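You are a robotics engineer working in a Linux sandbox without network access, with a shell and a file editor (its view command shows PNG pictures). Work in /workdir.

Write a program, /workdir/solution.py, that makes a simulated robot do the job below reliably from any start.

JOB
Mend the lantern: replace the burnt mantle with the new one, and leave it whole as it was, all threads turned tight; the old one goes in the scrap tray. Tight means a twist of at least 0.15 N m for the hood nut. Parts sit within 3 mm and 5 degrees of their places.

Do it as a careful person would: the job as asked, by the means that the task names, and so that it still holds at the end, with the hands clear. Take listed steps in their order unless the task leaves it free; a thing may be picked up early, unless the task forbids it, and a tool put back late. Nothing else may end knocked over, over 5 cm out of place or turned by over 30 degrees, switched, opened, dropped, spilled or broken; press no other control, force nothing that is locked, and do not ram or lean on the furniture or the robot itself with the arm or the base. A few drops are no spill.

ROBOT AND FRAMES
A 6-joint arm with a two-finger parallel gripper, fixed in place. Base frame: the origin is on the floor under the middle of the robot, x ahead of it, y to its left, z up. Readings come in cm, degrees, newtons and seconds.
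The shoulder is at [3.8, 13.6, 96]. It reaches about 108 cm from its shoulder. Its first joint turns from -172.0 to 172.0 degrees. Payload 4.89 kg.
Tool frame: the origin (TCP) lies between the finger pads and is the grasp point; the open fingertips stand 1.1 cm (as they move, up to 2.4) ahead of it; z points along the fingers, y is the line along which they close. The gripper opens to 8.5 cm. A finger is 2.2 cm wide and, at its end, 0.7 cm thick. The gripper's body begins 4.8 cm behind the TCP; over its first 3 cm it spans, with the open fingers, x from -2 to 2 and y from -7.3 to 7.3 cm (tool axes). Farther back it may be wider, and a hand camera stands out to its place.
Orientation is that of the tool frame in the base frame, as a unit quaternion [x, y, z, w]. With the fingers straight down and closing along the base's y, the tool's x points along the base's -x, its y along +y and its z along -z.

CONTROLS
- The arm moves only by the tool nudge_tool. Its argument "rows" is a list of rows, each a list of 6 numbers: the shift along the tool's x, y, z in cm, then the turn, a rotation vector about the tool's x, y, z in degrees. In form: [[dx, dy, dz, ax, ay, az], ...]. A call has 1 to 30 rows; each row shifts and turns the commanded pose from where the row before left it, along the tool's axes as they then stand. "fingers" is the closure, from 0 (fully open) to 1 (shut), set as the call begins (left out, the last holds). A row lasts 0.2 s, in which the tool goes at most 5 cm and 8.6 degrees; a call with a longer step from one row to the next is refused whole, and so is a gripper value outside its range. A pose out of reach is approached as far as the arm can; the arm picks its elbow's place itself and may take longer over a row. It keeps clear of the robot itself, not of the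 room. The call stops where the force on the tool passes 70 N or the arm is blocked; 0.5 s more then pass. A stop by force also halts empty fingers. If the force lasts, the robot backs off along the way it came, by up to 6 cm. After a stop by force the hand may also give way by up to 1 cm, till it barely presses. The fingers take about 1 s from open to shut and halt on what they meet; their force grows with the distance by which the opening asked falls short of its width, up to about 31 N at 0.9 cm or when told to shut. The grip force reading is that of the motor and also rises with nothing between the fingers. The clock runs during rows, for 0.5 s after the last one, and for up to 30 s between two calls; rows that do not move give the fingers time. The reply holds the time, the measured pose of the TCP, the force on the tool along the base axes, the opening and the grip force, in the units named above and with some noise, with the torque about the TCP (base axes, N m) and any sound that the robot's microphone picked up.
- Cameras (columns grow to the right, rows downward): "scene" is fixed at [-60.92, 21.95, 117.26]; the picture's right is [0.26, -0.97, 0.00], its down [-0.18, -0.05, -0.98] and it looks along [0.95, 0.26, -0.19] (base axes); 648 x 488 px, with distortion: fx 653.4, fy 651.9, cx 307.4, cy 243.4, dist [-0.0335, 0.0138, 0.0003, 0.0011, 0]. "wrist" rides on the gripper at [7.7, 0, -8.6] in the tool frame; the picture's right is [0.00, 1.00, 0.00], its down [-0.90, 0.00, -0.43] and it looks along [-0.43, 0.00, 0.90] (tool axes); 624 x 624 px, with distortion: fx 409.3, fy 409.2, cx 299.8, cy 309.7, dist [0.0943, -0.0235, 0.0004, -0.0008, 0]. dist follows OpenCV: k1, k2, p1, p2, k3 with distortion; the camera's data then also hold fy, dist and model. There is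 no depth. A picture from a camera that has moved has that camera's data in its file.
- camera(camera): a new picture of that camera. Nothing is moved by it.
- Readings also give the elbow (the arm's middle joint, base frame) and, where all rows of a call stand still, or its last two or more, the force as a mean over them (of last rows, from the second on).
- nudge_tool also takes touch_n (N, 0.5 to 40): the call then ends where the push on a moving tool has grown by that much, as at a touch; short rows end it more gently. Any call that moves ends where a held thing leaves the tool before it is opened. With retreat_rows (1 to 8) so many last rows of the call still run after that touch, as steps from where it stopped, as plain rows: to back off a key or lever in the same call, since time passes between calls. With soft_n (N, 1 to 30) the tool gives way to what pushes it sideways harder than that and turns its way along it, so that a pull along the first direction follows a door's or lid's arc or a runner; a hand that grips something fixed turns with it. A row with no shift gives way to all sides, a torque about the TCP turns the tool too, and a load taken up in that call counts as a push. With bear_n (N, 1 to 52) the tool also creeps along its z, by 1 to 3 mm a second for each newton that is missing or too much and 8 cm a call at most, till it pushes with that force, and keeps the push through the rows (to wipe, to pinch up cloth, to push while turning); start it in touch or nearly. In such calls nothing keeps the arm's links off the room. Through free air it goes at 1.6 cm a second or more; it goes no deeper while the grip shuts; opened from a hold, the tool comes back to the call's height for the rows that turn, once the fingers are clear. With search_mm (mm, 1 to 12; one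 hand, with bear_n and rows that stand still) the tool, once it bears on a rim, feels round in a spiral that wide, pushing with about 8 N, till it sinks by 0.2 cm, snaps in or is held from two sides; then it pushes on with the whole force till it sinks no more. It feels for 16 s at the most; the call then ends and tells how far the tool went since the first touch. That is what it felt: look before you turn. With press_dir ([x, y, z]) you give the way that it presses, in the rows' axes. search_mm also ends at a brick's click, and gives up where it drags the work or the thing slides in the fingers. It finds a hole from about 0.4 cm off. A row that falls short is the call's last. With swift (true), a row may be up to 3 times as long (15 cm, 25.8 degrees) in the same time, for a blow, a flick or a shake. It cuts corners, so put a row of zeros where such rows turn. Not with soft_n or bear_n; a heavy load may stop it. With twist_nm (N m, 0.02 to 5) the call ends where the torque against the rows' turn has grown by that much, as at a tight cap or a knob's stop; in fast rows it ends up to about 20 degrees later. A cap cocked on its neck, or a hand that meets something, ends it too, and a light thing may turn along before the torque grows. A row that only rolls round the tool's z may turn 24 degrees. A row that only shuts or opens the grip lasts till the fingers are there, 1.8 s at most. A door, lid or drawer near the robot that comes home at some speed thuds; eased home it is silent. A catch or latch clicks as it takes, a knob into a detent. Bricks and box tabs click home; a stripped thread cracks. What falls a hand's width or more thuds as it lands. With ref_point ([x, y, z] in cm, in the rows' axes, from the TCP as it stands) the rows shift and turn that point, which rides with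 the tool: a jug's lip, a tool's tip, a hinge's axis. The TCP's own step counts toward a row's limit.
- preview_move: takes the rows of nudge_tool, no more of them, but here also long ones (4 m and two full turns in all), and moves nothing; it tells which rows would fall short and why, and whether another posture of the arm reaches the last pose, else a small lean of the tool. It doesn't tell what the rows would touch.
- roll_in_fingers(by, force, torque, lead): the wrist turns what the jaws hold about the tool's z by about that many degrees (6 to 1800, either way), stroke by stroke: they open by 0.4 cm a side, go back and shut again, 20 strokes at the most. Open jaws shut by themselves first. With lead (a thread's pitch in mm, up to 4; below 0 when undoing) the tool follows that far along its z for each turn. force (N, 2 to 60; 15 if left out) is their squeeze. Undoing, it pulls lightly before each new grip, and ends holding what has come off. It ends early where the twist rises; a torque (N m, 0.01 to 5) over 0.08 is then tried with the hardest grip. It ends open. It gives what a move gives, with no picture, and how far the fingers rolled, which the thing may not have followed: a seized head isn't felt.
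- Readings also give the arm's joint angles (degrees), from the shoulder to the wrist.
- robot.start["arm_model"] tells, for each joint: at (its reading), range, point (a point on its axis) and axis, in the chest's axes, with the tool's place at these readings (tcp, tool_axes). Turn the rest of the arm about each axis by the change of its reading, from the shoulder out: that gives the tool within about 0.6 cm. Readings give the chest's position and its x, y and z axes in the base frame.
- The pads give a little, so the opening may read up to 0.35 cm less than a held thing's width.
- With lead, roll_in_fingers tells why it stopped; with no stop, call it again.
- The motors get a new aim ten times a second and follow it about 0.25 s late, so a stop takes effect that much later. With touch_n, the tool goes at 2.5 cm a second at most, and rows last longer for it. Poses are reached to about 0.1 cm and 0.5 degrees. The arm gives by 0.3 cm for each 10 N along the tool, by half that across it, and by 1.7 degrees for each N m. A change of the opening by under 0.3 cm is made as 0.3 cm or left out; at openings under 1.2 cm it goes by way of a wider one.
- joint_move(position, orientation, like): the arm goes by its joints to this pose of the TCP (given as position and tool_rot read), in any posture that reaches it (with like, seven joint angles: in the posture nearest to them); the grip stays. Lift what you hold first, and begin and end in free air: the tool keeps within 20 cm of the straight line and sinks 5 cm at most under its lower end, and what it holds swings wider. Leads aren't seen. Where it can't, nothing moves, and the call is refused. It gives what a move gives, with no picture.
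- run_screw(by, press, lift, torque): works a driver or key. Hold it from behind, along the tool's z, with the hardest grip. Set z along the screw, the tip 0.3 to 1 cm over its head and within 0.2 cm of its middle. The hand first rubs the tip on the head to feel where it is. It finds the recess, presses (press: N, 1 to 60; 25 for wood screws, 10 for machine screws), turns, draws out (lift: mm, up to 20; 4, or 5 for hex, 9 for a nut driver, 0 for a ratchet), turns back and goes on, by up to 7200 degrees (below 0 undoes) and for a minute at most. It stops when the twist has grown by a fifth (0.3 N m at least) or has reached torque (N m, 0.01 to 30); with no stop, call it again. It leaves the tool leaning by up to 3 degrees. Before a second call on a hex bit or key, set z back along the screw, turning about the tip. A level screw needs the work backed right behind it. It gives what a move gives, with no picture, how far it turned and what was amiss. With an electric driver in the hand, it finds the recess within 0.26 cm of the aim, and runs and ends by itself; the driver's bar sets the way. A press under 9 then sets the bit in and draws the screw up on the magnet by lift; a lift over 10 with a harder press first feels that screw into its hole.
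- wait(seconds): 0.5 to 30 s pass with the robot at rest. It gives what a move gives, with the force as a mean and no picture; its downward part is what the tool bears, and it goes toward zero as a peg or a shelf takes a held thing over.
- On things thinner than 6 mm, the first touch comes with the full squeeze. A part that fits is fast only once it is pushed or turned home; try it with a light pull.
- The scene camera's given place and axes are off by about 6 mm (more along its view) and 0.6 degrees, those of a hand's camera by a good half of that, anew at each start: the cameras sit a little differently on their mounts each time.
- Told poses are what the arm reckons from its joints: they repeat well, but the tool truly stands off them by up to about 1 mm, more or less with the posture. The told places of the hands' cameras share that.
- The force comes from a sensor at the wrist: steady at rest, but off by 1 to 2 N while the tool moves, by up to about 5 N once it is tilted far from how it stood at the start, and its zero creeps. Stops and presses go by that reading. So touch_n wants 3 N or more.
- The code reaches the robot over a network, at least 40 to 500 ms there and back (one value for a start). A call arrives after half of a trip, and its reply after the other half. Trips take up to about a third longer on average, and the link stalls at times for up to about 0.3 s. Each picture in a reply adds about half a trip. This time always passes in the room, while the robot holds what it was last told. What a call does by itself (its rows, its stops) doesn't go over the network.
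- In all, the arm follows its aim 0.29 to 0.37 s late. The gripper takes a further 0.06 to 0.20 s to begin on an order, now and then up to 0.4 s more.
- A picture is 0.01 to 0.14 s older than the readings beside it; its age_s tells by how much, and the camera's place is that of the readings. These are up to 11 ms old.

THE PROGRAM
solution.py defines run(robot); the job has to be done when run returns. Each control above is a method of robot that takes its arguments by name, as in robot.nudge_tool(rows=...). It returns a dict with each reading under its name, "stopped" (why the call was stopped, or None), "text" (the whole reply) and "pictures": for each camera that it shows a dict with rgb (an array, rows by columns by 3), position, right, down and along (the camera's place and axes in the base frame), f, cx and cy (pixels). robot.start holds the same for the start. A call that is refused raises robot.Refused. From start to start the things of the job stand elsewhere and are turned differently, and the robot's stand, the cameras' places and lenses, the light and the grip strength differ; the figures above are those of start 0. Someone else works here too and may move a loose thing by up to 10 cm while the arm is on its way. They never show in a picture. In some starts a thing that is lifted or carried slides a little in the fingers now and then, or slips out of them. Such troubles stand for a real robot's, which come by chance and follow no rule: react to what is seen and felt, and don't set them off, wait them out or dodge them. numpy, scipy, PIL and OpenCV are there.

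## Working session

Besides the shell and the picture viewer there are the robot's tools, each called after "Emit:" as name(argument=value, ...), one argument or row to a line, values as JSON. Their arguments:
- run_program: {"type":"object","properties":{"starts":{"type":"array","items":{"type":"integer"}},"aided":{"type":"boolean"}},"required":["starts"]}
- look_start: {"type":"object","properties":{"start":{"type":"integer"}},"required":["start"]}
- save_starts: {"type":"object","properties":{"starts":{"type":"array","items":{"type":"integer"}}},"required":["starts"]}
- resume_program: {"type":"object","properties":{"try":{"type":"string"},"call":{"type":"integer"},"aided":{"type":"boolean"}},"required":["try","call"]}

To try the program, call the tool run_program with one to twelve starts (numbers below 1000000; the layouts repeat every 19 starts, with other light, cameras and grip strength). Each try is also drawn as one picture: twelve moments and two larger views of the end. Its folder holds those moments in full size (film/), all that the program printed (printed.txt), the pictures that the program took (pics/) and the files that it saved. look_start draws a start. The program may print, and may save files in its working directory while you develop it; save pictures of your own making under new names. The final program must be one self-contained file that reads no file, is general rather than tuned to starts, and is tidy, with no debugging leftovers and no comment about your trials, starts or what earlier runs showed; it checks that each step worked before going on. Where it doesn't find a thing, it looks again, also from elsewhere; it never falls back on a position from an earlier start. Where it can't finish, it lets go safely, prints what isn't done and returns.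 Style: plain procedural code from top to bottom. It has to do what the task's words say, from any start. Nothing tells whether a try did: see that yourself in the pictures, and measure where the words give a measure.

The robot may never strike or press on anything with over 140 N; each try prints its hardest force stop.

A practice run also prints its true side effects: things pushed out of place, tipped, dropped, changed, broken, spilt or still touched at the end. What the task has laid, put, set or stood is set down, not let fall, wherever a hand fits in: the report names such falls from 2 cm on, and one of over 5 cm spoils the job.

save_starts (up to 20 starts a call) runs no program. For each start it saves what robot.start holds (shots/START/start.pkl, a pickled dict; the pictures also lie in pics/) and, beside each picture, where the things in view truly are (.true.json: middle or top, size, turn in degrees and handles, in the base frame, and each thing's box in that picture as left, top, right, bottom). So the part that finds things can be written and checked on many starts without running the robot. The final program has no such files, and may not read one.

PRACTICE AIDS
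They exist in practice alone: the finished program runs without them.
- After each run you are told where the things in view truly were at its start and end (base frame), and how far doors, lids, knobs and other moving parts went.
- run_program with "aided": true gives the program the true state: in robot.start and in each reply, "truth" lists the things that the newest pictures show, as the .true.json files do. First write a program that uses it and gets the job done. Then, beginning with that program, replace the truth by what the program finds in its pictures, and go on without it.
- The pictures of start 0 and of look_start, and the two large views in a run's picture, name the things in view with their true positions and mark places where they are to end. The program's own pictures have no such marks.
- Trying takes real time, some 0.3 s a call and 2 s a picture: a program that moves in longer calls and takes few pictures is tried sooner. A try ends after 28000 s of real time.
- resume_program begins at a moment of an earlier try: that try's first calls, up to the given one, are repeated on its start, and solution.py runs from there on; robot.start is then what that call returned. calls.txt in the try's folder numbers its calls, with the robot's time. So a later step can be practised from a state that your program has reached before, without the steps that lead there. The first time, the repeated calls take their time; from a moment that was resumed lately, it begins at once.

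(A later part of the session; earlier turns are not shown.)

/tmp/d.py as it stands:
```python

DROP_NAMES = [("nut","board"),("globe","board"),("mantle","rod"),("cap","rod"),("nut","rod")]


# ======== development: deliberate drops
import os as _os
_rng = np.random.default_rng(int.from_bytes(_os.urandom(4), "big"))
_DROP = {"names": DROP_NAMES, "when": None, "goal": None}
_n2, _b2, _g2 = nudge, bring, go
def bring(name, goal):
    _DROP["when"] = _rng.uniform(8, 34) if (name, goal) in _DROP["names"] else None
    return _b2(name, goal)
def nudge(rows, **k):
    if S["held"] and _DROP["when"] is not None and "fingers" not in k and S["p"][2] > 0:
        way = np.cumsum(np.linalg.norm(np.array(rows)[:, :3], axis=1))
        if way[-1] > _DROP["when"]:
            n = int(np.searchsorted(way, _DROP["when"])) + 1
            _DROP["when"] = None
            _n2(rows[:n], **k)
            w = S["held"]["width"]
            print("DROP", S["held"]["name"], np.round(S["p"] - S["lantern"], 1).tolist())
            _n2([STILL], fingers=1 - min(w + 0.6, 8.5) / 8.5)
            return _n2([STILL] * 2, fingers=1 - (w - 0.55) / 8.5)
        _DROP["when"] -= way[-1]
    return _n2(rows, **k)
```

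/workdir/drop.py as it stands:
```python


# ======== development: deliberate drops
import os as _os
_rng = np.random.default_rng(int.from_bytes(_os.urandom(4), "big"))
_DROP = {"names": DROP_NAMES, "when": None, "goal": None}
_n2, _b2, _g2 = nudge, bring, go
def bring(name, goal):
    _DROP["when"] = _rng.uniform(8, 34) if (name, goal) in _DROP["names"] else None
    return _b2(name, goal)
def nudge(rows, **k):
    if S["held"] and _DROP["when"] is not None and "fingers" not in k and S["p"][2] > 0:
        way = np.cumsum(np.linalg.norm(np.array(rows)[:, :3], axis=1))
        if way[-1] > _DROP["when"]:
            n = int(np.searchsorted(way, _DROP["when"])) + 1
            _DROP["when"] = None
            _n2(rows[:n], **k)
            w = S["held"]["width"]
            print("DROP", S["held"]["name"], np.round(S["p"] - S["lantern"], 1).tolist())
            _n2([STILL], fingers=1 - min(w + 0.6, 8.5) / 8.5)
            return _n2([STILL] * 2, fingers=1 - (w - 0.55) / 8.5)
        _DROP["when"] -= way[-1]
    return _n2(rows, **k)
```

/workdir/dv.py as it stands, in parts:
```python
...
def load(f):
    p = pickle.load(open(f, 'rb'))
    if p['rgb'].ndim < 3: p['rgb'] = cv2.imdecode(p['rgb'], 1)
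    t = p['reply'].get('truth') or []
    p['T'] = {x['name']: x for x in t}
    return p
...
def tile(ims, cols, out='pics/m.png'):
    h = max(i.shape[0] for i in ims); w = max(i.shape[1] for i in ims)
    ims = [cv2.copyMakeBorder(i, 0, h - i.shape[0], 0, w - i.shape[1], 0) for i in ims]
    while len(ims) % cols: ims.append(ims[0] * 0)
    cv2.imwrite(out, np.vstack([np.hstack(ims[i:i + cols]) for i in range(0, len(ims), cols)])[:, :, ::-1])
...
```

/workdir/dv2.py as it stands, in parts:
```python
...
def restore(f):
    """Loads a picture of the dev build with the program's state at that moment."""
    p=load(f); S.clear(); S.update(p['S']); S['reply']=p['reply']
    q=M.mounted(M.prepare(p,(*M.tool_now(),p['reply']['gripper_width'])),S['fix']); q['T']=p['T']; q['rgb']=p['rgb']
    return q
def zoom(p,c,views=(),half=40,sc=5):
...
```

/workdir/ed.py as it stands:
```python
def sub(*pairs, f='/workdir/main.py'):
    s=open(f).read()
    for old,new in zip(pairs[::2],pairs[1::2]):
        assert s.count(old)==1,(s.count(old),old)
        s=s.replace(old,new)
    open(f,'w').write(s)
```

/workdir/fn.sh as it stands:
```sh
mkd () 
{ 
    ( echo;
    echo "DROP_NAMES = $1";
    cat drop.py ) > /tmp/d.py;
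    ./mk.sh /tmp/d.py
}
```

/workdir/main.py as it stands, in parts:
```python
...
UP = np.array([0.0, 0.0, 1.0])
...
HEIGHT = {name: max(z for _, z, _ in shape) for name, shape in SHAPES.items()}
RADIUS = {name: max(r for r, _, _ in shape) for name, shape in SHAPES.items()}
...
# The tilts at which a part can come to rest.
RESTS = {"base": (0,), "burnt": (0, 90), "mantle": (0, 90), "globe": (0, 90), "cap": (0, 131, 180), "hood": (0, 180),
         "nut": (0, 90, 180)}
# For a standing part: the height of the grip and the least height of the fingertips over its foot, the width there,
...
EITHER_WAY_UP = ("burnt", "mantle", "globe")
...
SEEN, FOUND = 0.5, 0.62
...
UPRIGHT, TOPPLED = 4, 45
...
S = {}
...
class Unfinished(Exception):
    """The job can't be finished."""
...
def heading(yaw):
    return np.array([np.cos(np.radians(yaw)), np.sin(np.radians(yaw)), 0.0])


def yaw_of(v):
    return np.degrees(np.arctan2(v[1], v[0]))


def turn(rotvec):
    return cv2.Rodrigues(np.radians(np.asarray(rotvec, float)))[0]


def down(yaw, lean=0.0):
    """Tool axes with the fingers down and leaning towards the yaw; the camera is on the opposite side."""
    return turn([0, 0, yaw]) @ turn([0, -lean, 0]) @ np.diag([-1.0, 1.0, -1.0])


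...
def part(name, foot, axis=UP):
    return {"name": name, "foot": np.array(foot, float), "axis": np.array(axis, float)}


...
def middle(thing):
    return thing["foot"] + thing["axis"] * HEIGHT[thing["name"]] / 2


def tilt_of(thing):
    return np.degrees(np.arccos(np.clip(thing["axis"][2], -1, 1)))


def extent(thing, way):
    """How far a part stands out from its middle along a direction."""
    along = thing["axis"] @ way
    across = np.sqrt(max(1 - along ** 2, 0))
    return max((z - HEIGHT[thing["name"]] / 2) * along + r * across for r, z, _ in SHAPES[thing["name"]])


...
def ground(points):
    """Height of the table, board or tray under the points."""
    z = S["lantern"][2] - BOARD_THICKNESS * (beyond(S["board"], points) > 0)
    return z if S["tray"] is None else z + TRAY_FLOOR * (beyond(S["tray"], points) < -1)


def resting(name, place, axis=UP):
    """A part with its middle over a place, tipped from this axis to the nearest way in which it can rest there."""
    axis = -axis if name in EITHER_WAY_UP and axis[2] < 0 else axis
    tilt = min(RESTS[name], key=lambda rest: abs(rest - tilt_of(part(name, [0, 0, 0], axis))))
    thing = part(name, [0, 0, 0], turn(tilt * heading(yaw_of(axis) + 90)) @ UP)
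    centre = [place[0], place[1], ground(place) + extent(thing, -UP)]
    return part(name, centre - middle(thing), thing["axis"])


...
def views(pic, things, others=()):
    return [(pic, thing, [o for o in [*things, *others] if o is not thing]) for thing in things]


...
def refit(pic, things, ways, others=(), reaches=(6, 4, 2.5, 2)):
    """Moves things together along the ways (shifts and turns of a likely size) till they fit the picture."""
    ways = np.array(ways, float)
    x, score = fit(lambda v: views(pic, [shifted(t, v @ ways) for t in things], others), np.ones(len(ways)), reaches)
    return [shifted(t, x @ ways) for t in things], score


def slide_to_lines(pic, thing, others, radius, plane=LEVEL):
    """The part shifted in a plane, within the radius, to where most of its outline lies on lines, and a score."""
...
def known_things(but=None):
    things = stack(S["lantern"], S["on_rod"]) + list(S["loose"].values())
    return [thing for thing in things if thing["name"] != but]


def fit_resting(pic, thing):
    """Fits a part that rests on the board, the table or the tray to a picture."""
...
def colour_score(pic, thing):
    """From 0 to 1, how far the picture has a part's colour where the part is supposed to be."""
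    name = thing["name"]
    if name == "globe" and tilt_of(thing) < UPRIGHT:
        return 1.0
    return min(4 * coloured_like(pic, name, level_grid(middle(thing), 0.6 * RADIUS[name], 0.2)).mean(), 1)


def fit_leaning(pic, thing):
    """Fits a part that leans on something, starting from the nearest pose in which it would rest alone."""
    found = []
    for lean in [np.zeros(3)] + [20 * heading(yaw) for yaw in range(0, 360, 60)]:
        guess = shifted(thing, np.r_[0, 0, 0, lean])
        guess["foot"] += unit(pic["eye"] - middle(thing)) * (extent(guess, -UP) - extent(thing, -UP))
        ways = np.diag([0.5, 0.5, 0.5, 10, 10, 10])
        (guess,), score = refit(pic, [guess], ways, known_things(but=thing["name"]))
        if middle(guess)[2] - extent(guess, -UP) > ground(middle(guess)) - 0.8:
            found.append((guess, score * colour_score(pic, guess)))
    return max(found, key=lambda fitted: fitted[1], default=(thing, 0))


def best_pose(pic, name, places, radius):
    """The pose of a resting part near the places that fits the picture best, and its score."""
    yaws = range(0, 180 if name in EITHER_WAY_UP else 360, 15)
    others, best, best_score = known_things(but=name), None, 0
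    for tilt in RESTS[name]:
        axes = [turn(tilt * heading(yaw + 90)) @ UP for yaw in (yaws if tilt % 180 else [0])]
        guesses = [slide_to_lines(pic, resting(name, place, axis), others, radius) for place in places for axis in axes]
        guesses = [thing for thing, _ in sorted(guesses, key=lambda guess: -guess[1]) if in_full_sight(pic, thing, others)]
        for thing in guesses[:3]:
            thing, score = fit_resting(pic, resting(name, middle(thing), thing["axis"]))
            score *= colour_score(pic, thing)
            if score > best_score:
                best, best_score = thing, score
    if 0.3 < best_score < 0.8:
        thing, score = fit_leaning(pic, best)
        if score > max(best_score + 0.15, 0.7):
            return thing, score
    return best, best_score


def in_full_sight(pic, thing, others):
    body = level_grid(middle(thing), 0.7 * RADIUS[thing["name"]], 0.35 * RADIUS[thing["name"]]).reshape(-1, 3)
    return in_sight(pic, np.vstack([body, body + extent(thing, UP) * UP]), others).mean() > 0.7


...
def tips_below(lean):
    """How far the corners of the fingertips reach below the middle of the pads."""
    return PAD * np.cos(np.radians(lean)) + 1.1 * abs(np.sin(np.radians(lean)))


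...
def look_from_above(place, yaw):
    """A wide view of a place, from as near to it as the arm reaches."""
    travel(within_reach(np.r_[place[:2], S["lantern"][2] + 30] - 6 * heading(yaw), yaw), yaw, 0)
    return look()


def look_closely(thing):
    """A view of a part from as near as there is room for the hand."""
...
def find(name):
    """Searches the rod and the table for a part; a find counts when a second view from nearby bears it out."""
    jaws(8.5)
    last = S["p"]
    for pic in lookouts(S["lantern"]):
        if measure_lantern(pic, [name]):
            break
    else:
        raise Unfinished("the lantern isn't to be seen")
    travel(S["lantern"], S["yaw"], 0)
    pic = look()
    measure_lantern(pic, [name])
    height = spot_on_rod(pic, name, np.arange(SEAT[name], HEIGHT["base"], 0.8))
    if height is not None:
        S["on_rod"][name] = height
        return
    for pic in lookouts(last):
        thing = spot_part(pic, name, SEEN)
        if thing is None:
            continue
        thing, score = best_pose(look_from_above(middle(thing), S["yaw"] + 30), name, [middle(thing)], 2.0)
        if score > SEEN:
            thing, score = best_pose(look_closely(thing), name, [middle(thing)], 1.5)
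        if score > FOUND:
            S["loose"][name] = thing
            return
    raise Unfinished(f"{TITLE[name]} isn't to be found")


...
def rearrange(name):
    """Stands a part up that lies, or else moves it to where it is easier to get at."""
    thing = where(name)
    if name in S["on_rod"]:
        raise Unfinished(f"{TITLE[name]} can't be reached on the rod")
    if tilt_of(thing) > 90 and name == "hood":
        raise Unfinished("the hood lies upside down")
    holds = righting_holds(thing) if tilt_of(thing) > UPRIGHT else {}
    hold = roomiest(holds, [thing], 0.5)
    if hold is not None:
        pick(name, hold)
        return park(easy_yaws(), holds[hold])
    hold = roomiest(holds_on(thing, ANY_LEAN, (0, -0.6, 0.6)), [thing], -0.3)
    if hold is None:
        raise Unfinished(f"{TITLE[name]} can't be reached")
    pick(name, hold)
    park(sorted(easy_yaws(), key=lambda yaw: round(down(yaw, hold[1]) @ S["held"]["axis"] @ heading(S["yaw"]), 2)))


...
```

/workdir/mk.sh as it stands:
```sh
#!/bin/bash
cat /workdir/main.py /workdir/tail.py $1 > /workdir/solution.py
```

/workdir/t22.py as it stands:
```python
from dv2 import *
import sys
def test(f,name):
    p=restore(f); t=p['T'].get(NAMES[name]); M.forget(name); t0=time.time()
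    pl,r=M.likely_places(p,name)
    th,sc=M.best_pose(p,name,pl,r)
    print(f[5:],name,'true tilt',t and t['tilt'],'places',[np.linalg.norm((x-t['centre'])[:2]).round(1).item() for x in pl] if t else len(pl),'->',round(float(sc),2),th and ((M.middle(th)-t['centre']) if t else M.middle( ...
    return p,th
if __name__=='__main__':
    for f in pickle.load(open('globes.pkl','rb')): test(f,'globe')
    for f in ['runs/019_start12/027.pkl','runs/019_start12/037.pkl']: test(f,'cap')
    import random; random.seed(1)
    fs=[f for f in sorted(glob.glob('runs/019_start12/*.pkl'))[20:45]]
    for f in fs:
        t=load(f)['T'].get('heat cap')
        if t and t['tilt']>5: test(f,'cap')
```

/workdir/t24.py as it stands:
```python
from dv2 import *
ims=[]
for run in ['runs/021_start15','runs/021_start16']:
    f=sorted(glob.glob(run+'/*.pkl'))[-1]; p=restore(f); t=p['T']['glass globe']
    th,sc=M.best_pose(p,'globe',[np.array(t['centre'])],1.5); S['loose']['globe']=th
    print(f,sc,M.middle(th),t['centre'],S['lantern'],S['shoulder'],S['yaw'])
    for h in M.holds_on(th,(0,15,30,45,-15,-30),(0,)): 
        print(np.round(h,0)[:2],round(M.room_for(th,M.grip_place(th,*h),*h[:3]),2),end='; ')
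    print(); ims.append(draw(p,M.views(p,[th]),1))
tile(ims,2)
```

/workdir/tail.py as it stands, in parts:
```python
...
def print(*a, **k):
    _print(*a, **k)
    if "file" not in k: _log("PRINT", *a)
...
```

View /workdir/pics/m.png

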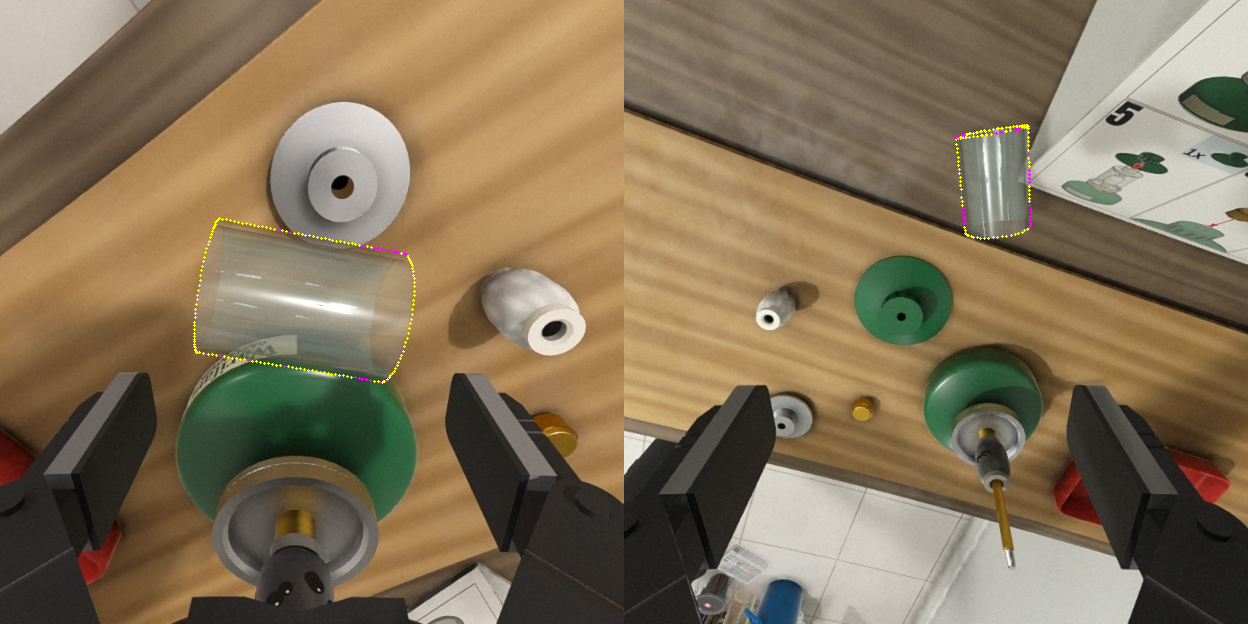

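```bash
cd /workdir && python3 - <<'E'
from ed import sub
sub('''        if name in ("mantle", "burnt") and tilt > TOPPLED:
''','''        if name in EITHER_WAY_UP and tilt > TOPPLED:
''','''    pad[2] = max(pad[2], floor + tips_below(lean))
''','''    if thing["name"] == "globe" and width == HEIGHT["globe"]:
        # From end to end, the pads have to meet the rims of the open tube.
        pad -= (RADIUS["globe"] - 0.6) * down(yaw, lean)[:, 2]
    pad[2] = max(pad[2], floor + tips_below(lean))
''')
E
sed -i 's/^    print(); ims/    print(); import sys\n    def tr(fr,ev,arg):\n        if fr.f_code.co_name!="room_for": return None\n        if ev=="return": L=fr.f_locals; print(L["gaps"].round(1),(L["heights"]-L["radii"]).round(1),L["unknown"],L["others"][np.argmin(L["aside"],1)][:4])\n        return tr\n    h=(118,15,5.8,0); sys.settrace(tr); M.room_for(th,M.grip_place(th,*h),*h[:3]); sys.settrace(None); ims/' t24.py; OMP_NUM_THREADS=1 python3 t24.py
```

```text
runs/021_start15/040.pkl 0.8681318681318682 [42.65 55.82 76.42] [42.7, 55.8, 76.4] [48.02 63.44 73.52] [ 6.01  0.01 96.  ] 56.63376238732126
[135.   0.] -1.1; [-45.   0.] -1.1; [45.  0.] 2.38; [225.   0.] -inf; [135.  15.] -1.05; [-45.  15.] -1.1; [45. 15.] 2.39; [225.  15.] -inf; [135.  30.] -0.96; [-45.  30.] -1.1; [45. 30.] 2.06; [225.  30.] -inf; [135.  45.] -1.06; [-45.  45.] -1.1; [45. 45.] 1.74; [225.  45.] -inf; [135. -15.] -1.1; [-45. -15.] -1.05; [ 45. -15.] -1.38; [225. -15.] -inf; [135. -30.] -1.1; [-45. -30.] -0.96; [ 45. -30.] -4.72; [225. -30.] -inf; 
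[-0.5 -0.5 -0.8  0.   1.8 -0.4 -0.5  0.5  2.1  5.3  8.4  4.8  5.5  6.9  7.5  8.6 11.9 23.7 16.5  5.1 14.5] [ 1.9  1.6  2.8  4.4  7.6  1.9  1.6  2.8  4.4  7.6  7.9  7.9 10.1 14.6 18.  20.8 25.2 20.5 20.5 11.4 17.4] 23.961189610977307 [[48.02 63.44  6.4  77.12]
 [48.02 63.44  6.4  77.12]
 [48.02 63.44  6.4  77.12]
 [48.02 63.44  6.4  77.12]]
runs/021_start16/028.pkl 0.7530120481927711 [34.79 85.76 74.94] [34.9, 85.6, 74.9] [42.97 63.49 73.54] [ 6.02 -0.   96.  ] 59.45205735120692
[118.   0.] -inf; [-62.   0.] -inf; [28.  0.] -inf; [208.   0.] -inf; [118.  15.] -1.76; [-62.  15.] -inf; [28. 15.] 0.08; [208.  15.] -inf; [118.  30.] -1.72; [-62.  30.] -inf; [28. 30.] 0.09; [208.  30.] -inf; [118.  45.] -4.61; [-62.  45.] -inf; [28. 45.] 0.09; [208.  45.] -inf; [118. -15.] -inf; [-62. -15.] -1.76; [ 28. -15.] -inf; [208. -15.] 0.08; [118. -30.] -inf; [-62. -30.] -1.72; [ 28. -30.] -inf; [208. -30.] 0.09; 
[12.7 12.  11.5 11.6 11.5  7.5  6.5  6.   5.   5.1  4.8  7.5  7.9 11.3 13.  11.7 12.8 -1.8  7.1  8.4  4.4] [ 0.4  0.1  1.3  2.9  6.1  0.4  0.1  1.3  2.9  6.1  6.4  6.4  8.6 13.1 16.5 19.3 23.7 18.1 18.1  9.9 15.4] -6.155908637010455 [[31.05 71.53  4.98 76.89]
 [31.05 71.53  4.98 76.89]
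 [31.05 71.53  4.98 76.89]
 [31.05 71.53  4.98 76.89]]
```

```bash
cd /workdir && . ./fn.sh && mkd '[("hood","board"),("cap","board"),("mantle","rod"),("globe","rod"),("nut","rod")]' && python3 -c "import ast;ast.parse(open('solution.py').read())"
```

```text
(no output)
```

Emit:
run_program(
  starts=[24,15,16,18],
  aided=true,
)

```text
start 24: the program ran to its end; ended at 966 s after 547 calls; force stops 0; side effects: ln nut on the floor; ln hood was dropped, not set down; ln cap was dropped, not set down; ln globe was dropped, not set down; picture: runs/022_start24/film.png
truly, at the start (base frame, cm): new mantle middle [25.4, 70.6, 75.8], turned -54.0 degrees; glass globe middle [43.0, 78.5, 84.1], turned 0.0 degrees; lantern hood middle [43.0, 78.5, 90.3], turned 0.0 degrees; hood nut middle [43.0, 78.5, 92.8], turned 0.0 degrees; burnt mantle middle [43.0, 78.5, 83.6], turned 0.0 degrees; scrap top [65.0, 73.5, 73.9], turned 0.0 degrees
truly, at the end (base frame, cm): glass globe middle [43.0, 78.5, 84.1], turned -27.0 degrees; lantern hood middle [43.0, 78.6, 90.3], turned -6.0 degrees; burnt mantle middle [64.8, 73.2, 76.2], turned -1.0 degrees; scrap top [65.0, 73.5, 73.9], turned 0.0 degrees
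177 s: the hood nut is on the board.
DROP hood [-15.0, -0.0, 25.1]
197 s: starting over with the hood: it slipped out of the fingers.
260 s: the hood is on the board.
DROP cap [-9.6, 2.4, 24.4]
283 s: starting over with the heat cap: it slipped out of the fingers.
368 s: the heat cap is on the board.
406 s: the globe is on the board.
454 s: the burnt mantle is in the tray.
DROP mantle [-17.9, -8.4, 12.8]
473 s: starting over with the new mantle: it slipped out of the fingers.
598 s: the new mantle is on the rod.
DROP globe [2.0, -11.9, 27.4]
617 s: starting over with the globe: it slipped out of the fingers.
672 s: starting over with the globe: it isn't where it was.
811 s: the globe is on the rod.
853 s: the heat cap is on the rod.
891 s: the hood is on the rod.
DROP nut [-2.0, -2.5, 23.5]
914 s: starting over with the hood nut: it slipped out of the fingers.
Stopped: the hood nut isn't to be found. Not done: the hood nut to the rod.

start 15: the program ran to its end; ended at 673 s after 274 calls; force stops 0; side effects: none; picture: runs/022_start15/film.png
truly, at the start (base frame, cm): new mantle middle [34.5, 61.9, 75.8], turned -171.0 degrees; glass globe middle [48.0, 63.5, 84.1], turned 0.0 degrees; lantern hood middle [48.0, 63.5, 90.3], turned 0.0 degrees; hood nut middle [48.0, 63.5, 92.8], turned 0.0 degrees; burnt mantle middle [48.0, 63.5, 83.6], turned 0.0 degrees; scrap top [70.0, 58.5, 73.9], turned 0.0 degrees
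truly, at the end (base frame, cm): new mantle middle [30.7, 64.8, 74.9], turned -130.0 degrees; glass globe middle [48.0, 63.5, 84.1], turned 0.0 degrees; heat cap middle [42.9, 55.6, 74.6], turned 99.0 degrees; lantern hood middle [22.0, 67.4, 75.2], turned 2.0 degrees; hood nut middle [36.1, 71.4, 74.3], turned -101.0 degrees; burnt mantle middle [48.0, 63.5, 83.6], turned 0.0 degrees; scrap top [70.0, 58.5, 73.9], turned 0.0 degrees; lantern base middle [48.0, 63.5, 83.3], turned 0.0 degrees; mending board middle [48.0, 63.5, 72.7], turned 0.0 degrees
211 s: the hood nut is on the board.
DROP hood [-18.6, 2.9, 25.1]
242 s: starting over with the hood: it slipped out of the fingers.
314 s: the hood is on the board.
DROP cap [-11.3, -3.0, 24.4]
342 s: starting over with the heat cap: it slipped out of the fingers.
Stopped: the heat cap isn't to be found. Not done: the heat cap to the board, the globe to the board, the burnt mantle to the tray, the new mantle to the rod, the globe to the rod, the heat cap to the rod, the hood to the rod, the hood nut to the rod.

start 16: the program ran to its end; ended at 535 s after 241 calls; force stops 0; side effects: none; picture: runs/022_start16/film.png
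truly, at the start (base frame, cm): new mantle middle [19.6, 67.7, 75.8], turned -175.0 degrees; glass globe middle [43.0, 63.5, 84.1], turned 0.0 degrees; lantern hood middle [43.0, 63.5, 90.3], turned 0.0 degrees; hood nut middle [43.0, 63.5, 92.8], turned 0.0 degrees; burnt mantle middle [43.0, 63.5, 83.6], turned 0.0 degrees; scrap top [65.0, 58.5, 73.9], turned 0.0 degrees; lantern base middle [43.0, 63.5, 83.3], turned 0.0 degrees
truly, at the end (base frame, cm): new mantle middle [19.6, 67.7, 75.8], turned -175.0 degrees; glass globe middle [43.0, 63.5, 84.1], turned 0.0 degrees; heat cap middle [35.2, 59.4, 75.9], turned 18.0 degrees; lantern hood middle [31.1, 71.5, 75.2], turned 1.0 degrees; hood nut middle [31.0, 57.5, 74.3], turned 127.0 degrees; burnt mantle middle [43.0, 63.5, 83.6], turned 0.0 degrees; scrap top [65.0, 58.5, 73.9], turned 0.0 degrees; lantern base middle [43.0, 63.5, 83.3], turned 0.0 degrees; scrap tray middle [65.0, 58.5, 75.0], turned 0.0 degrees; mending board middle [43.0, 63.5, 72.7], turned 0.0 degrees
200 s: the hood nut is on the board.
DROP hood [-12.0, 8.0, 15.7]
229 s: starting over with the hood: it slipped out of the fingers.
295 s: the hood is on the board.
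DROP cap [-6.7, -3.3, 24.4]
322 s: starting over with the heat cap: it slipped out of the fingers.
Stopped: the heat cap isn't to be found. Not done: the heat cap to the board, the globe to the board, the burnt mantle to the tray, the new mantle to the rod, the globe to the rod, the heat cap to the rod, the hood to the rod, the hood nut to the rod.

start 18: the program ran to its end; ended at 391 s after 176 calls; force stops 0; side effects: none; picture: runs/022_start18/film.png
truly, at the start (base frame, cm): new mantle middle [7.8, 71.4, 75.8], turned -87.0 degrees; glass globe middle [28.0, 68.5, 84.1], turned 0.0 degrees; heat cap middle [28.0, 68.5, 88.6], turned 0.0 degrees; lantern hood middle [28.0, 68.5, 90.3], turned 0.0 degrees; hood nut middle [28.0, 68.5, 92.8], turned 0.0 degrees; burnt mantle middle [28.0, 68.5, 83.6], turned 0.0 degrees; scrap top [50.0, 63.5, 73.9], turned 0.0 degrees
truly, at the end (base frame, cm): new mantle middle [7.7, 71.5, 75.8], turned -87.0 degrees; glass globe middle [28.0, 68.5, 84.1], turned 0.0 degrees; heat cap middle [28.0, 68.5, 88.6], turned 0.0 degrees; lantern hood middle [10.5, 69.9, 77.5], turned -8.0 degrees; hood nut middle [15.9, 62.6, 74.3], turned 138.0 degrees; burnt mantle middle [28.0, 68.5, 83.6], turned 0.0 degrees; scrap top [50.0, 63.5, 73.9], turned 0.0 degrees; lantern base middle [28.0, 68.5, 83.3], turned 0.0 degrees; scrap tray middle [50.0, 63.5, 75.0], turned 0.0 degrees; mending board middle [28.0, 68.5, 72.7], turned 0.0 degrees
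194 s: the hood nut is on the board.
DROP hood [-18.9, 2.2, 25.1]
219 s: starting over with the hood: it slipped out of the fingers.
Stopped: the hood isn't to be found. Not done: the hood to the board, the heat cap to the board, the globe to the board, the burnt mantle to the tray, the new mantle to the rod, the globe to the rod, the heat cap to the rod, the hood to the rod, the hood nut to the rod.
```

```bash
cd /workdir && grep -B7 -A3 "slipped" runs/015_start0/log.txt | cut -c1-170; grep -v "^[0-9]* [0-9.]* s camera" runs/020_start35/calls.txt | awk '$2>222 && $2<245' | tr '\n' ';'; echo; for r in 012_start11 012_start3 012_start8 013_start14 013_start4 013_start5 013_start9; do echo "== $r"; grep -B3 -m1 "LOST" runs/$r/printed.txt | cut -c1-150; grep "^!!" runs/$r/printed.txt | tail -2| cut -c1-120; done
```

```text
113 222.5 s nudge_tool;115 223.9 s nudge_tool;116 227.2 s nudge_tool;118 228.7 s nudge_tool;119 229.8 s nudge_tool;120 230.8 s nudge_tool;121 232.7 s nudge_tool;122 236.4 s nudge_tool;123 238.6 s nudge_tool;124 241.5 s nudge_tool;125 243.2 s nudge_tool;126 244.8 s nudge_tool;
== 012_start11
   globe_over 238.4 off [ 0.   -0.05  4.49] tilt 0 w 5.8 
   seated glass globe 0.07
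   cap_picked 264.3 off [-0.05 -0.02  2.57] tilt 0 w 2.55 
   ** LOST heat cap {'name': 'heat cap', 'centre': [13.0, 65.5, 74.6], 'size': [6.0, 6.0, 2.3], 'yaw': 2.0, 'tilt': 0, 'foot_top_z': [73.5, 75.8]}
== 012_start3
   mantle_raised 279.1 off [-0.02 -0.03  4.19] tilt 1 w 1.95 
   !! 281.4 [39.6, 76.89, 100.34] 1.44 ['heard: thud', 'stopped in row 6: the held thing left the tool; the commanded pose is now the measured one']
   mantle_over 281.4 off [ 3.38  6.06 25.45] tilt 90 w 1.44 
   ** LOST new mantle {'name': 'new mantle', 'centre': [32.7, 75.8, 74.9], 'size': [3.0, 2.9, 4.7], 'yaw': -97.0, 'tilt': 90, 'foot_top_z': [72.9, 77.
== 012_start8
   globe_over 258.2 off [0.07 0.03 4.35] tilt 0 w 5.76 
   seated glass globe 0.51
   cap_picked 287.9 off [-0.02  0.04  2.47] tilt 0 w 2.56 
   ** LOST heat cap {'name': 'heat cap', 'centre': [21.0, 69.5, 74.6], 'size': [6.0, 6.0, 2.3], 'yaw': 3.0, 'tilt': 0, 'foot_top_z': [73.5, 75.8]}
== 013_start14
   ** LOST mantle_picked new mantle
== 013_start4
   ** LOST hood_picked lantern hood
== 013_start5
   !! 240.6 [49.99, 67.5, 95.12] 5.31 ['stopped in row 4: the held thing left the tool; the commanded pose is now the measured one']
   globe_raised 240.6 was [0.03 0.11 4.46] off [-0.14  0.54 17.62] tilt 0 w 5.31 
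   ** LOST globe_raised glass globe
== 013_start9
   !! 460.2 [23.94, 71.52, 94.28] 0.0 ['stopped in row 6: the held thing left the tool; the commanded pose is now the measured one']
   nut_raised 460.2 was [0.   0.03 1.79] off [ 0.    0.11 19.98] tilt 0 w 0.0 
   ** LOST nut_raised hood nut
```

```bash
cd /workdir && cat > t25.py <<'E'
from t22 import *
import sys
ims=[]
for run,name,t0 in [('runs/022_start15','cap',342),('runs/022_start16','cap',322),('runs/022_start18','hood',219)]:
    k=0
    for f in sorted(glob.glob(run+'/*.pkl')):
        q=pickle.load(open(f,'rb'))
        if q['reply']['clock']<t0: continue
        k+=1
        if k>int(sys.argv[1]): break
        t=load(f)['T'].get(NAMES[name])
        if not t: continue
        print(q['by'][-12:],end=' '); p,th=test(f,name)
        if len(ims)<4*(1+['15','16','18'].index(run[-2:])): ims.append(zoom(p,t['centre'],M.views(p,[th],M.known_things(but=name)) if th else (),half=80,sc=2))
tile(ims,4)
E
OMP_NUM_THREADS=1 python3 t25.py 8 | cut -c1-150
```

```text
ove<lookouts 022_start15/021.pkl cap true tilt 180 places [0.2, 29.8, 16.4, 22.2, 21.2, 15.4] -> 0.86 [-0.1 -0.   0.1] 180 1.8s
find<bring 022_start15/022.pkl cap true tilt 180 places [0.2, 42.4, 14.7, 15.6, 37.3, 29.2] -> 0.8 [ 0.  -0.1  0.1] 180 2.2s
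ove<lookouts 022_start15/023.pkl cap true tilt 180 places [0.4, 19.4, 15.9, 17.2, 29.7, 16.7] -> 0.89 [0.1 0.  0.1] 180 1.6s
m_above<find 022_start15/024.pkl cap true tilt 180 places [0.2, 15.3, 36.4, 37.5, 25.6, 29.3] -> 0.89 [-0.1 -0.   0.1] 180 1.4s
closely<find 022_start15/025.pkl cap true tilt 180 places [0.5] -> 0.61 [0.1 0.1 0.1] 180 2.1s
ove<lookouts 022_start15/026.pkl cap true tilt 180 places [0.4, 14.8, 16.6, 15.1, 29.8, 17.2] -> 0.88 [0.1 0.  0.1] 180 1.6s
m_above<find 022_start15/027.pkl cap true tilt 180 places [0.2, 15.3, 35.4, 36.8, 25.8, 29.3] -> 0.92 [-0.1 -0.   0.1] 180 1.4s
closely<find 022_start15/028.pkl cap true tilt 180 places [0.5] -> 0.56 [0.1 0.1 0.1] 180 2.0s
ove<lookouts 022_start16/021.pkl cap true tilt 42 places [0.5, 44.9, 21.2, 26.5, 24.8, 36.9] -> 0.51 [ 0.7  0.3 -1.2] 180 2.0s
find<bring 022_start16/022.pkl cap true tilt 42 places [0.3, 44.1, 14.7, 36.9, 31.0, 12.4] -> 0.5 [ 0.3  0.1 -0.3] 131 2.2s
ove<lookouts 022_start16/023.pkl cap true tilt 42 places [0.7, 28.6, 24.7, 18.4, 14.6, 36.9] -> 0.57 [25.1 26.8 -1.8] 131 1.8s
m_above<find 022_start16/024.pkl cap true tilt 42 places [44.8, 51.4, 32.9, 36.4, 31.1, 28.4] -> 0.43 [35.1 29.6 -2.7] 0 1.8s
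ove<lookouts 022_start16/025.pkl cap true tilt 42 places [0.7, 28.6, 18.4, 20.0, 15.0, 37.0] -> 0.63 [ 0.5  0.5 -1.2] 0 1.9s
m_above<find 022_start16/026.pkl cap true tilt 42 places [0.7, 28.4, 13.9, 26.9, 27.2, 23.9] -> 0.56 [ 0.3  0.1 -0.3] 131 1.9s
closely<find 022_start16/027.pkl cap true tilt 42 places [1.2, 15.5, 14.6] -> 0.47 [ 0.6  0.4 -1.2] 0 2.1s
ove<lookouts 022_start16/028.pkl cap true tilt 42 places [0.4, 44.7, 23.6, 29.1, 28.1, 36.7] -> 0.52 [ 0.1  0.  -0.3] 131 2.0s
ove<lookouts 022_start18/011.pkl hood true tilt 30 places [0.6, 19.3, 54.3, 11.7, 43.7, 23.6] -> 0.36 [-0.4 -0.  -2.3] 180 1.0s
find<bring 022_start18/012.pkl hood true tilt 30 places [0.4, 19.8, 44.1, 11.7] -> 0.47 [36.6 25.6 -3.8] 180 1.1s
ove<lookouts 022_start18/013.pkl hood true tilt 30 places [1.4, 11.9, 18.9, 16.1] -> 0.71 [-0.9  0.7 -2.4] 158 1.0s
m_above<find 022_start18/014.pkl hood true tilt 30 places [1.5, 11.9, 18.9] -> 0.76 [-0.7  0.8 -2.6] 166 1.0s
closely<find 022_start18/015.pkl hood true tilt 30 places [1.9] -> 0.33 [-0.4  0.2 -2.3] 180 1.2s
ove<lookouts 022_start18/016.pkl hood true tilt 30 places [1.5, 11.9, 18.9] -> 0.79 [-0.8  0.7 -2.4] 160 1.0s
m_above<find 022_start18/017.pkl hood true tilt 30 places [1.5, 11.9, 18.9] -> 0.73 [-0.6  0.6 -2.2] 168 1.0s
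closely<find 022_start18/018.pkl hood true tilt 30 places [2.1] -> 0.31 [-0.4  0.2 -2.3] 180 1.2s
```

View /workdir/pics/m.png

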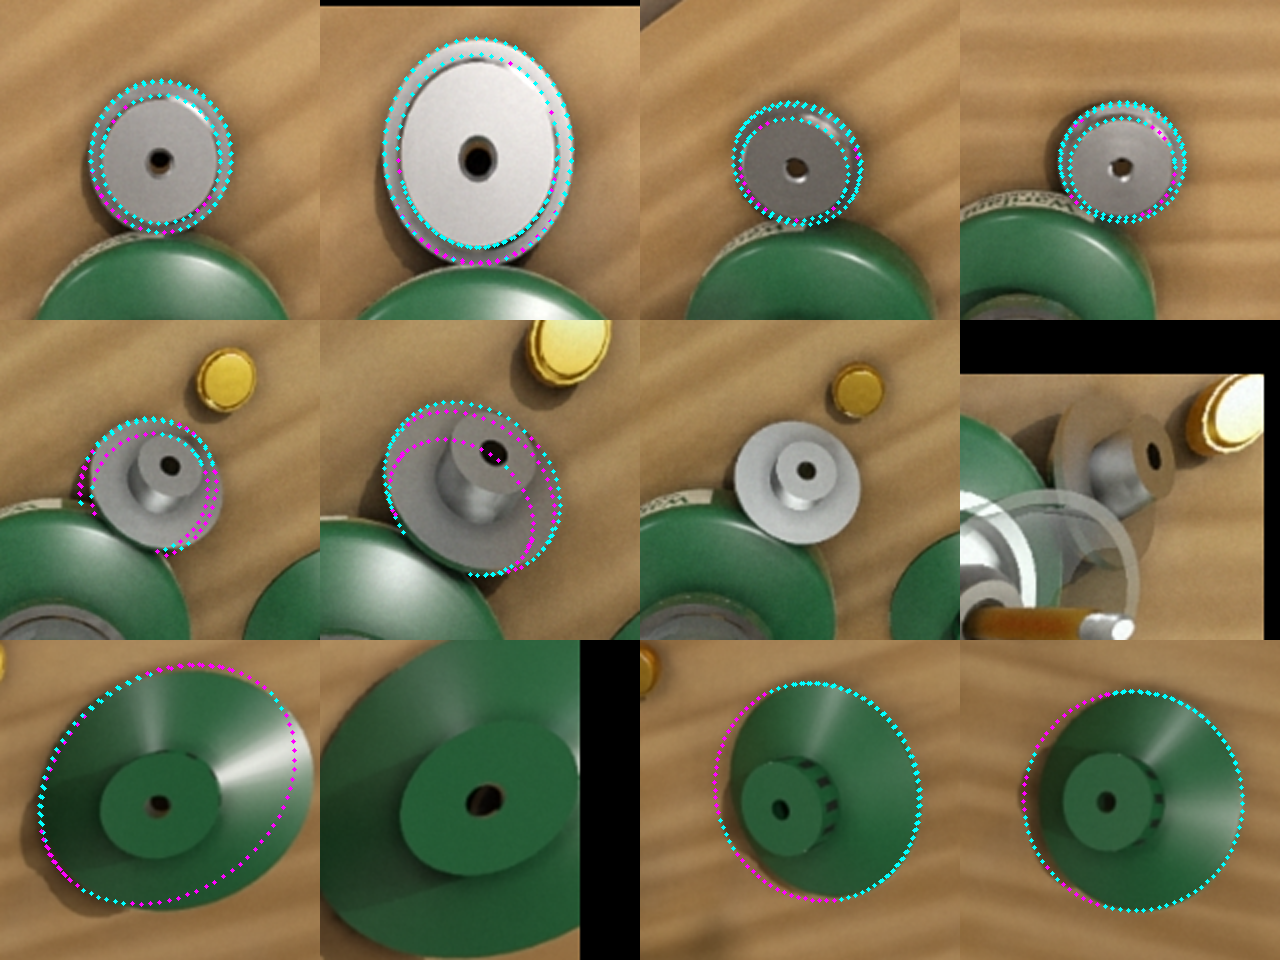

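```bash
cd /workdir && python3 - <<'E'
import re
from ed import sub
s=open('main.py').read()
a=s.index('def fit_leaning(pic, thing):'); b=s.index('def in_full_sight(')
s=s[:a]+'''def fit_leaning(pic, thing):
    """Fits a part that leans on something to a picture; so free a fit has to score higher to count as much."""
    ways, others = np.diag([0.5, 0.5, 0.5, 10, 10, 10]), known_things(but=thing["name"])
    (thing,), score = refit(pic, [thing], ways, others, reaches=(10, 6, 4, 2.5, 2))
    sunk = ground(middle(thing)) - middle(thing)[2] + extent(thing, -UP)
    return thing, (score - 0.12) * (sunk < 0.8)


def likely_poses(pic, name, tilts, places, radius):
    """The few poses with these tilts, near the places and in full sight, whose outlines lie best on lines."""
    others = known_things(but=name)
    yaws = range(0, 360, 15 if len(tilts) == 1 else 30)
    axes = [turn(tilt * heading(yaw + 90)) @ UP for tilt in tilts for yaw in (yaws if tilt % 180 else [0])
            if not (name in EITHER_WAY_UP and tilt == 90 and yaw >= 180)]
    guesses = [slide_to_lines(pic, grounded(name, place, axis), others, radius) for place in places for axis in axes]
    guesses.sort(key=lambda guess: -guess[1])
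    return [thing for thing, _ in guesses[:40] if in_full_sight(pic, thing, others)][:3]


def best_pose(pic, name, places, radius):
    """The pose of a part near the places that fits the picture best, and its score."""
    fits = [fit_resting(pic, resting(name, middle(guess), guess["axis"]))
            for tilt in RESTS[name] for guess in likely_poses(pic, name, [tilt], places, radius)]
    fits = [(thing, score * colour_score(pic, thing)) for thing, score in fits]
    if all(score < 0.75 for _, score in fits):
        tilts = range(15, 90 if name in EITHER_WAY_UP + ("hood",) else 180, 15)
        leaning = [fit_leaning(pic, guess) for some in (tilts[:3], tilts[3:])
                   for guess in likely_poses(pic, name, some, places[:2], radius)]
        fits += [(thing, score * colour_score(pic, thing)) for thing, score in leaning]
    return max(fits, key=lambda found: found[1], default=(None, 0))


'''+s[b:]
open('main.py','w').write(s)
sub('''def resting(name, place, axis=UP):
    """A part with its middle over a place, tipped from this axis to the nearest way in which it can rest there."""
''','''def grounded(name, place, axis):
    """A part with its middle over a place and its lowest point on what is there."""
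    thing = part(name, [0, 0, 0], axis)
    return part(name, [place[0], place[1], ground(place) + extent(thing, -UP)] - middle(thing), axis)


def resting(name, place, axis=UP):
    """A part over a place, tipped from this axis to the nearest way in which it can rest there."""
''','''    thing = part(name, [0, 0, 0], turn(tilt * heading(yaw_of(axis) + 90)) @ UP)
    centre = [place[0], place[1], ground(place) + extent(thing, -UP)]
    return part(name, centre - middle(thing), thing["axis"])
''','''    return grounded(name, place, turn(tilt * heading(yaw_of(axis) + 90)) @ UP)
''','''"cap": (0, 131, 180), "hood": (0, 180),
         "nut": (0, 90, 180)}''','''"cap": (0, 131, 180), "hood": (0,),
         "nut": (0, 90, 180)}''','''    if tilt_of(thing) > 90 and name == "hood":
        raise Unfinished("the hood lies upside down")
''','','''        thing, score = best_pose(look_from_above(middle(thing), S["yaw"] + 30), name, [middle(thing)], 2.0)
        if score > SEEN:
            thing, score = best_pose(look_closely(thing), name, [middle(thing)], 1.5)
        if score > FOUND:
''','''        thing, far_score = best_pose(look_from_above(middle(thing), S["yaw"] + 30), name, [middle(thing)], 2.0)
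        if far_score < SEEN:
            continue
        thing, score = best_pose(look_closely(thing), name, [middle(thing)], 1.5)
        if score > max(SEEN, 2 * FOUND - far_score):
''')
E
OMP_NUM_THREADS=1 python3 t25.py 8 | cut -c1-150;  OMP_NUM_THREADS=1 python3 t22.py | cut -c1-150 | sed 's/places.*->/->/' | head -24
```

```text
ove<lookouts 022_start15/021.pkl cap true tilt 180 places [0.2, 29.8, 16.4, 22.2, 21.2, 15.4] -> 0.86 [-0.1 -0.   0.1] 180 1.6s
find<bring 022_start15/022.pkl cap true tilt 180 places [0.2, 42.4, 14.7, 15.6, 37.3, 29.2] -> 0.8 [ 0.  -0.1  0.1] 180 1.7s
ove<lookouts 022_start15/023.pkl cap true tilt 180 places [0.4, 19.4, 15.9, 17.2, 29.7, 16.7] -> 0.89 [0.1 0.  0.1] 180 1.5s
m_above<find 022_start15/024.pkl cap true tilt 180 places [0.2, 15.3, 36.4, 37.5, 25.6, 29.3] -> 0.89 [-0.1 -0.   0.1] 180 1.3s
closely<find 022_start15/025.pkl cap true tilt 180 places [0.5] -> 0.61 [0.1 0.1 0.1] 180 6.7s
ove<lookouts 022_start15/026.pkl cap true tilt 180 places [0.4, 14.8, 16.6, 15.1, 29.8, 17.2] -> 0.88 [0.1 0.  0.1] 180 1.5s
m_above<find 022_start15/027.pkl cap true tilt 180 places [0.2, 15.3, 35.4, 36.8, 25.8, 29.3] -> 0.92 [-0.1 -0.   0.1] 180 1.4s
closely<find 022_start15/028.pkl cap true tilt 180 places [0.5] -> 0.56 [0.1 0.1 0.1] 180 8.1s
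ove<lookouts 022_start16/021.pkl cap true tilt 42 places [0.5, 44.9, 21.2, 26.5, 24.8, 36.9] -> 0.83 [ 0.  -0.1  0.1] 42 3.7s
find<bring 022_start16/022.pkl cap true tilt 42 places [0.3, 44.1, 14.7, 36.9, 31.0, 12.4] -> 0.79 [ 0.1 -0.1  0.2] 42 3.9s
ove<lookouts 022_start16/023.pkl cap true tilt 42 places [0.7, 28.6, 24.7, 18.4, 14.6, 36.9] -> 0.87 [-0.  -0.1  0.2] 42 3.3s
m_above<find 022_start16/024.pkl cap true tilt 42 places [44.8, 51.4, 32.9, 36.4, 31.1, 28.4] -> 0.43 [35.1 29.6 -2.7] 0 2.9s
ove<lookouts 022_start16/025.pkl cap true tilt 42 places [0.7, 28.6, 18.4, 20.0, 15.0, 37.0] -> 0.85 [-0.1 -0.   0.2] 42 3.4s
m_above<find 022_start16/026.pkl cap true tilt 42 places [0.7, 28.4, 13.9, 26.9, 27.2, 23.9] -> 0.83 [-0.  -0.1  0.2] 42 3.4s
closely<find 022_start16/027.pkl cap true tilt 42 places [1.2, 15.5, 14.6] -> 0.87 [ 0.  -0.   0.1] 42 6.3s
ove<lookouts 022_start16/028.pkl cap true tilt 42 places [0.4, 44.7, 23.6, 29.1, 28.1, 36.7] -> 0.71 [ 0.  -0.1  0.1] 42 3.6s
ove<lookouts 022_start18/011.pkl hood true tilt 30 places [0.6, 19.3, 54.3, 11.7, 43.7, 23.6] -> 0.87 [-0. -0. -0.] 30 2.2s
find<bring 022_start18/012.pkl hood true tilt 30 places [0.4, 19.8, 44.1, 11.7] -> 0.36 [-1.3  0.7 -2.4] 0 2.8s
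ove<lookouts 022_start18/013.pkl hood true tilt 30 places [1.4, 11.9, 18.9, 16.1] -> 0.84 [-0.   0.1 -0.1] 30 2.2s
m_above<find 022_start18/014.pkl hood true tilt 30 places [1.5, 11.9, 18.9] -> 0.86 [-0.   0.1 -0.1] 30 2.3s
closely<find 022_start18/015.pkl hood true tilt 30 places [1.9] -> 0.86 [-0.   0.1 -0. ] 30 4.2s
ove<lookouts 022_start18/016.pkl hood true tilt 30 places [1.5, 11.9, 18.9] -> 0.86 [-0.   0.1 -0.1] 30 2.3s
m_above<find 022_start18/017.pkl hood true tilt 30 places [1.5, 11.9, 18.9] -> 0.87 [-0.   0.1 -0.1] 30 2.3s
closely<find 022_start18/018.pkl hood true tilt 30 places [2.1] -> 0.85 [-0.   0.1 -0. ] 30 3.9s
015_start0/038.pkl globe true tilt 0 -> 0.66 [ 0.2  0.2 -0. ] 0 1.8s
015_start0/056.pkl globe true tilt 0 -> 0.69 [ 0.2  0.2 -0. ] 0 1.8s
015_start3/024.pkl globe true tilt 0 -> 0.56 [15.6 39.3 -2.6] 90 1.5s
016_start4/021.pkl globe true tilt 0 -> 0.74 [-0.4 38.8 -2.6] 90 1.1s
016_start8/029.pkl globe true tilt 0 -> 0.6 [0.2 0.  0. ] 0 1.7s
016_start8/021.pkl globe true tilt 0 -> 0.73 [0.2 0.2 0. ] 0 1.1s
016_start8/024.pkl globe true tilt 0 -> 0.63 [0.2 0.  0. ] 0 1.9s
019_start11/038.pkl globe true tilt 0 -> 0.76 [-0.2  0.  -0. ] 0 0.9s
019_start11/035.pkl globe true tilt 0 -> 0.74 [-0.1  0.1 -0. ] 0 1.3s
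019_start13/044.pkl globe true tilt 90 -> 0.78 [ 0.  -0.1  0.1] 90 0.9s
019_start13/033.pkl globe true tilt 90 -> 0.79 [ 0.3 -0.3  0.1] 90 0.9s
019_start13/044.pkl globe true tilt 90 -> 0.78 [ 0.  -0.1  0.1] 90 0.9s
019_start13/046.pkl globe true tilt 90 -> 0.66 [-0.1  0.1  0.1] 90 1.8s
019_start11/099.pkl globe true tilt 90 -> 0.72 [-0.1 -0.2  0.1] 90 1.4s
019_start11/103.pkl globe true tilt 90 -> 0.82 [-0.2  0.1  0.1] 90 0.9s
019_start12/027.pkl cap true tilt 13 -> 0.65 [ 0.1 -0.1  0.6] 12 3.2s
019_start12/037.pkl cap true tilt 13 -> 0.68 [ 0.1 -0.2  0.5] 13 3.3s
019_start12/021.pkl cap true tilt 13 -> 0.78 [-0. -0. -0.] 13 7.8s
019_start12/022.pkl cap true tilt 13 -> 0.7 [ 0.  -0.2  0.3] 14 3.6s
019_start12/023.pkl cap true tilt 13 -> 0.67 [ 0.  -0.2  0.5] 14 3.5s
019_start12/024.pkl cap true tilt 13 -> 0.78 [ 0.  -0.  -0.1] 13 7.0s
019_start12/025.pkl cap true tilt 13 -> 0.77 [ 0.1 -0.2  0.1] 13 3.0s
019_start12/027.pkl cap true tilt 13 -> 0.65 [ 0.1 -0.1  0.6] 12 3.2s
019_start12/028.pkl cap true tilt 13 -> 0.72 [ 0.2 -0.1  0.2] 13 3.0s
```

```bash
cd /workdir && OMP_NUM_THREADS=1 python3 - <<'E'
from dv2 import *
ims=[]
for f in ['runs/022_start15/025.pkl','runs/022_start15/028.pkl']:
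    p=restore(f); t=p['T']['heat cap']; th,sc=M.fit_resting(p,M.resting('cap',np.array(t['centre']),-M.UP)); print(sc,M.middle(th),t)
    ims.append(zoom(p,t['centre'],M.views(p,[th]),half=100,sc=3))
tile(ims,2)
E
```

```text
0.5594405594405595 [42.91 55.58 74.65] {'name': 'heat cap', 'centre': [42.9, 55.6, 74.6], 'size': [6.0, 6.0, 2.3], 'yaw': 99.0, 'tilt': 180, 'foot_top_z': [73.5, 75.8]}
0.5699300699300699 [42.88 55.56 74.65] {'name': 'heat cap', 'centre': [42.9, 55.6, 74.6], 'size': [6.0, 6.0, 2.3], 'yaw': 99.0, 'tilt': 180, 'foot_top_z': [73.5, 75.8]}
```

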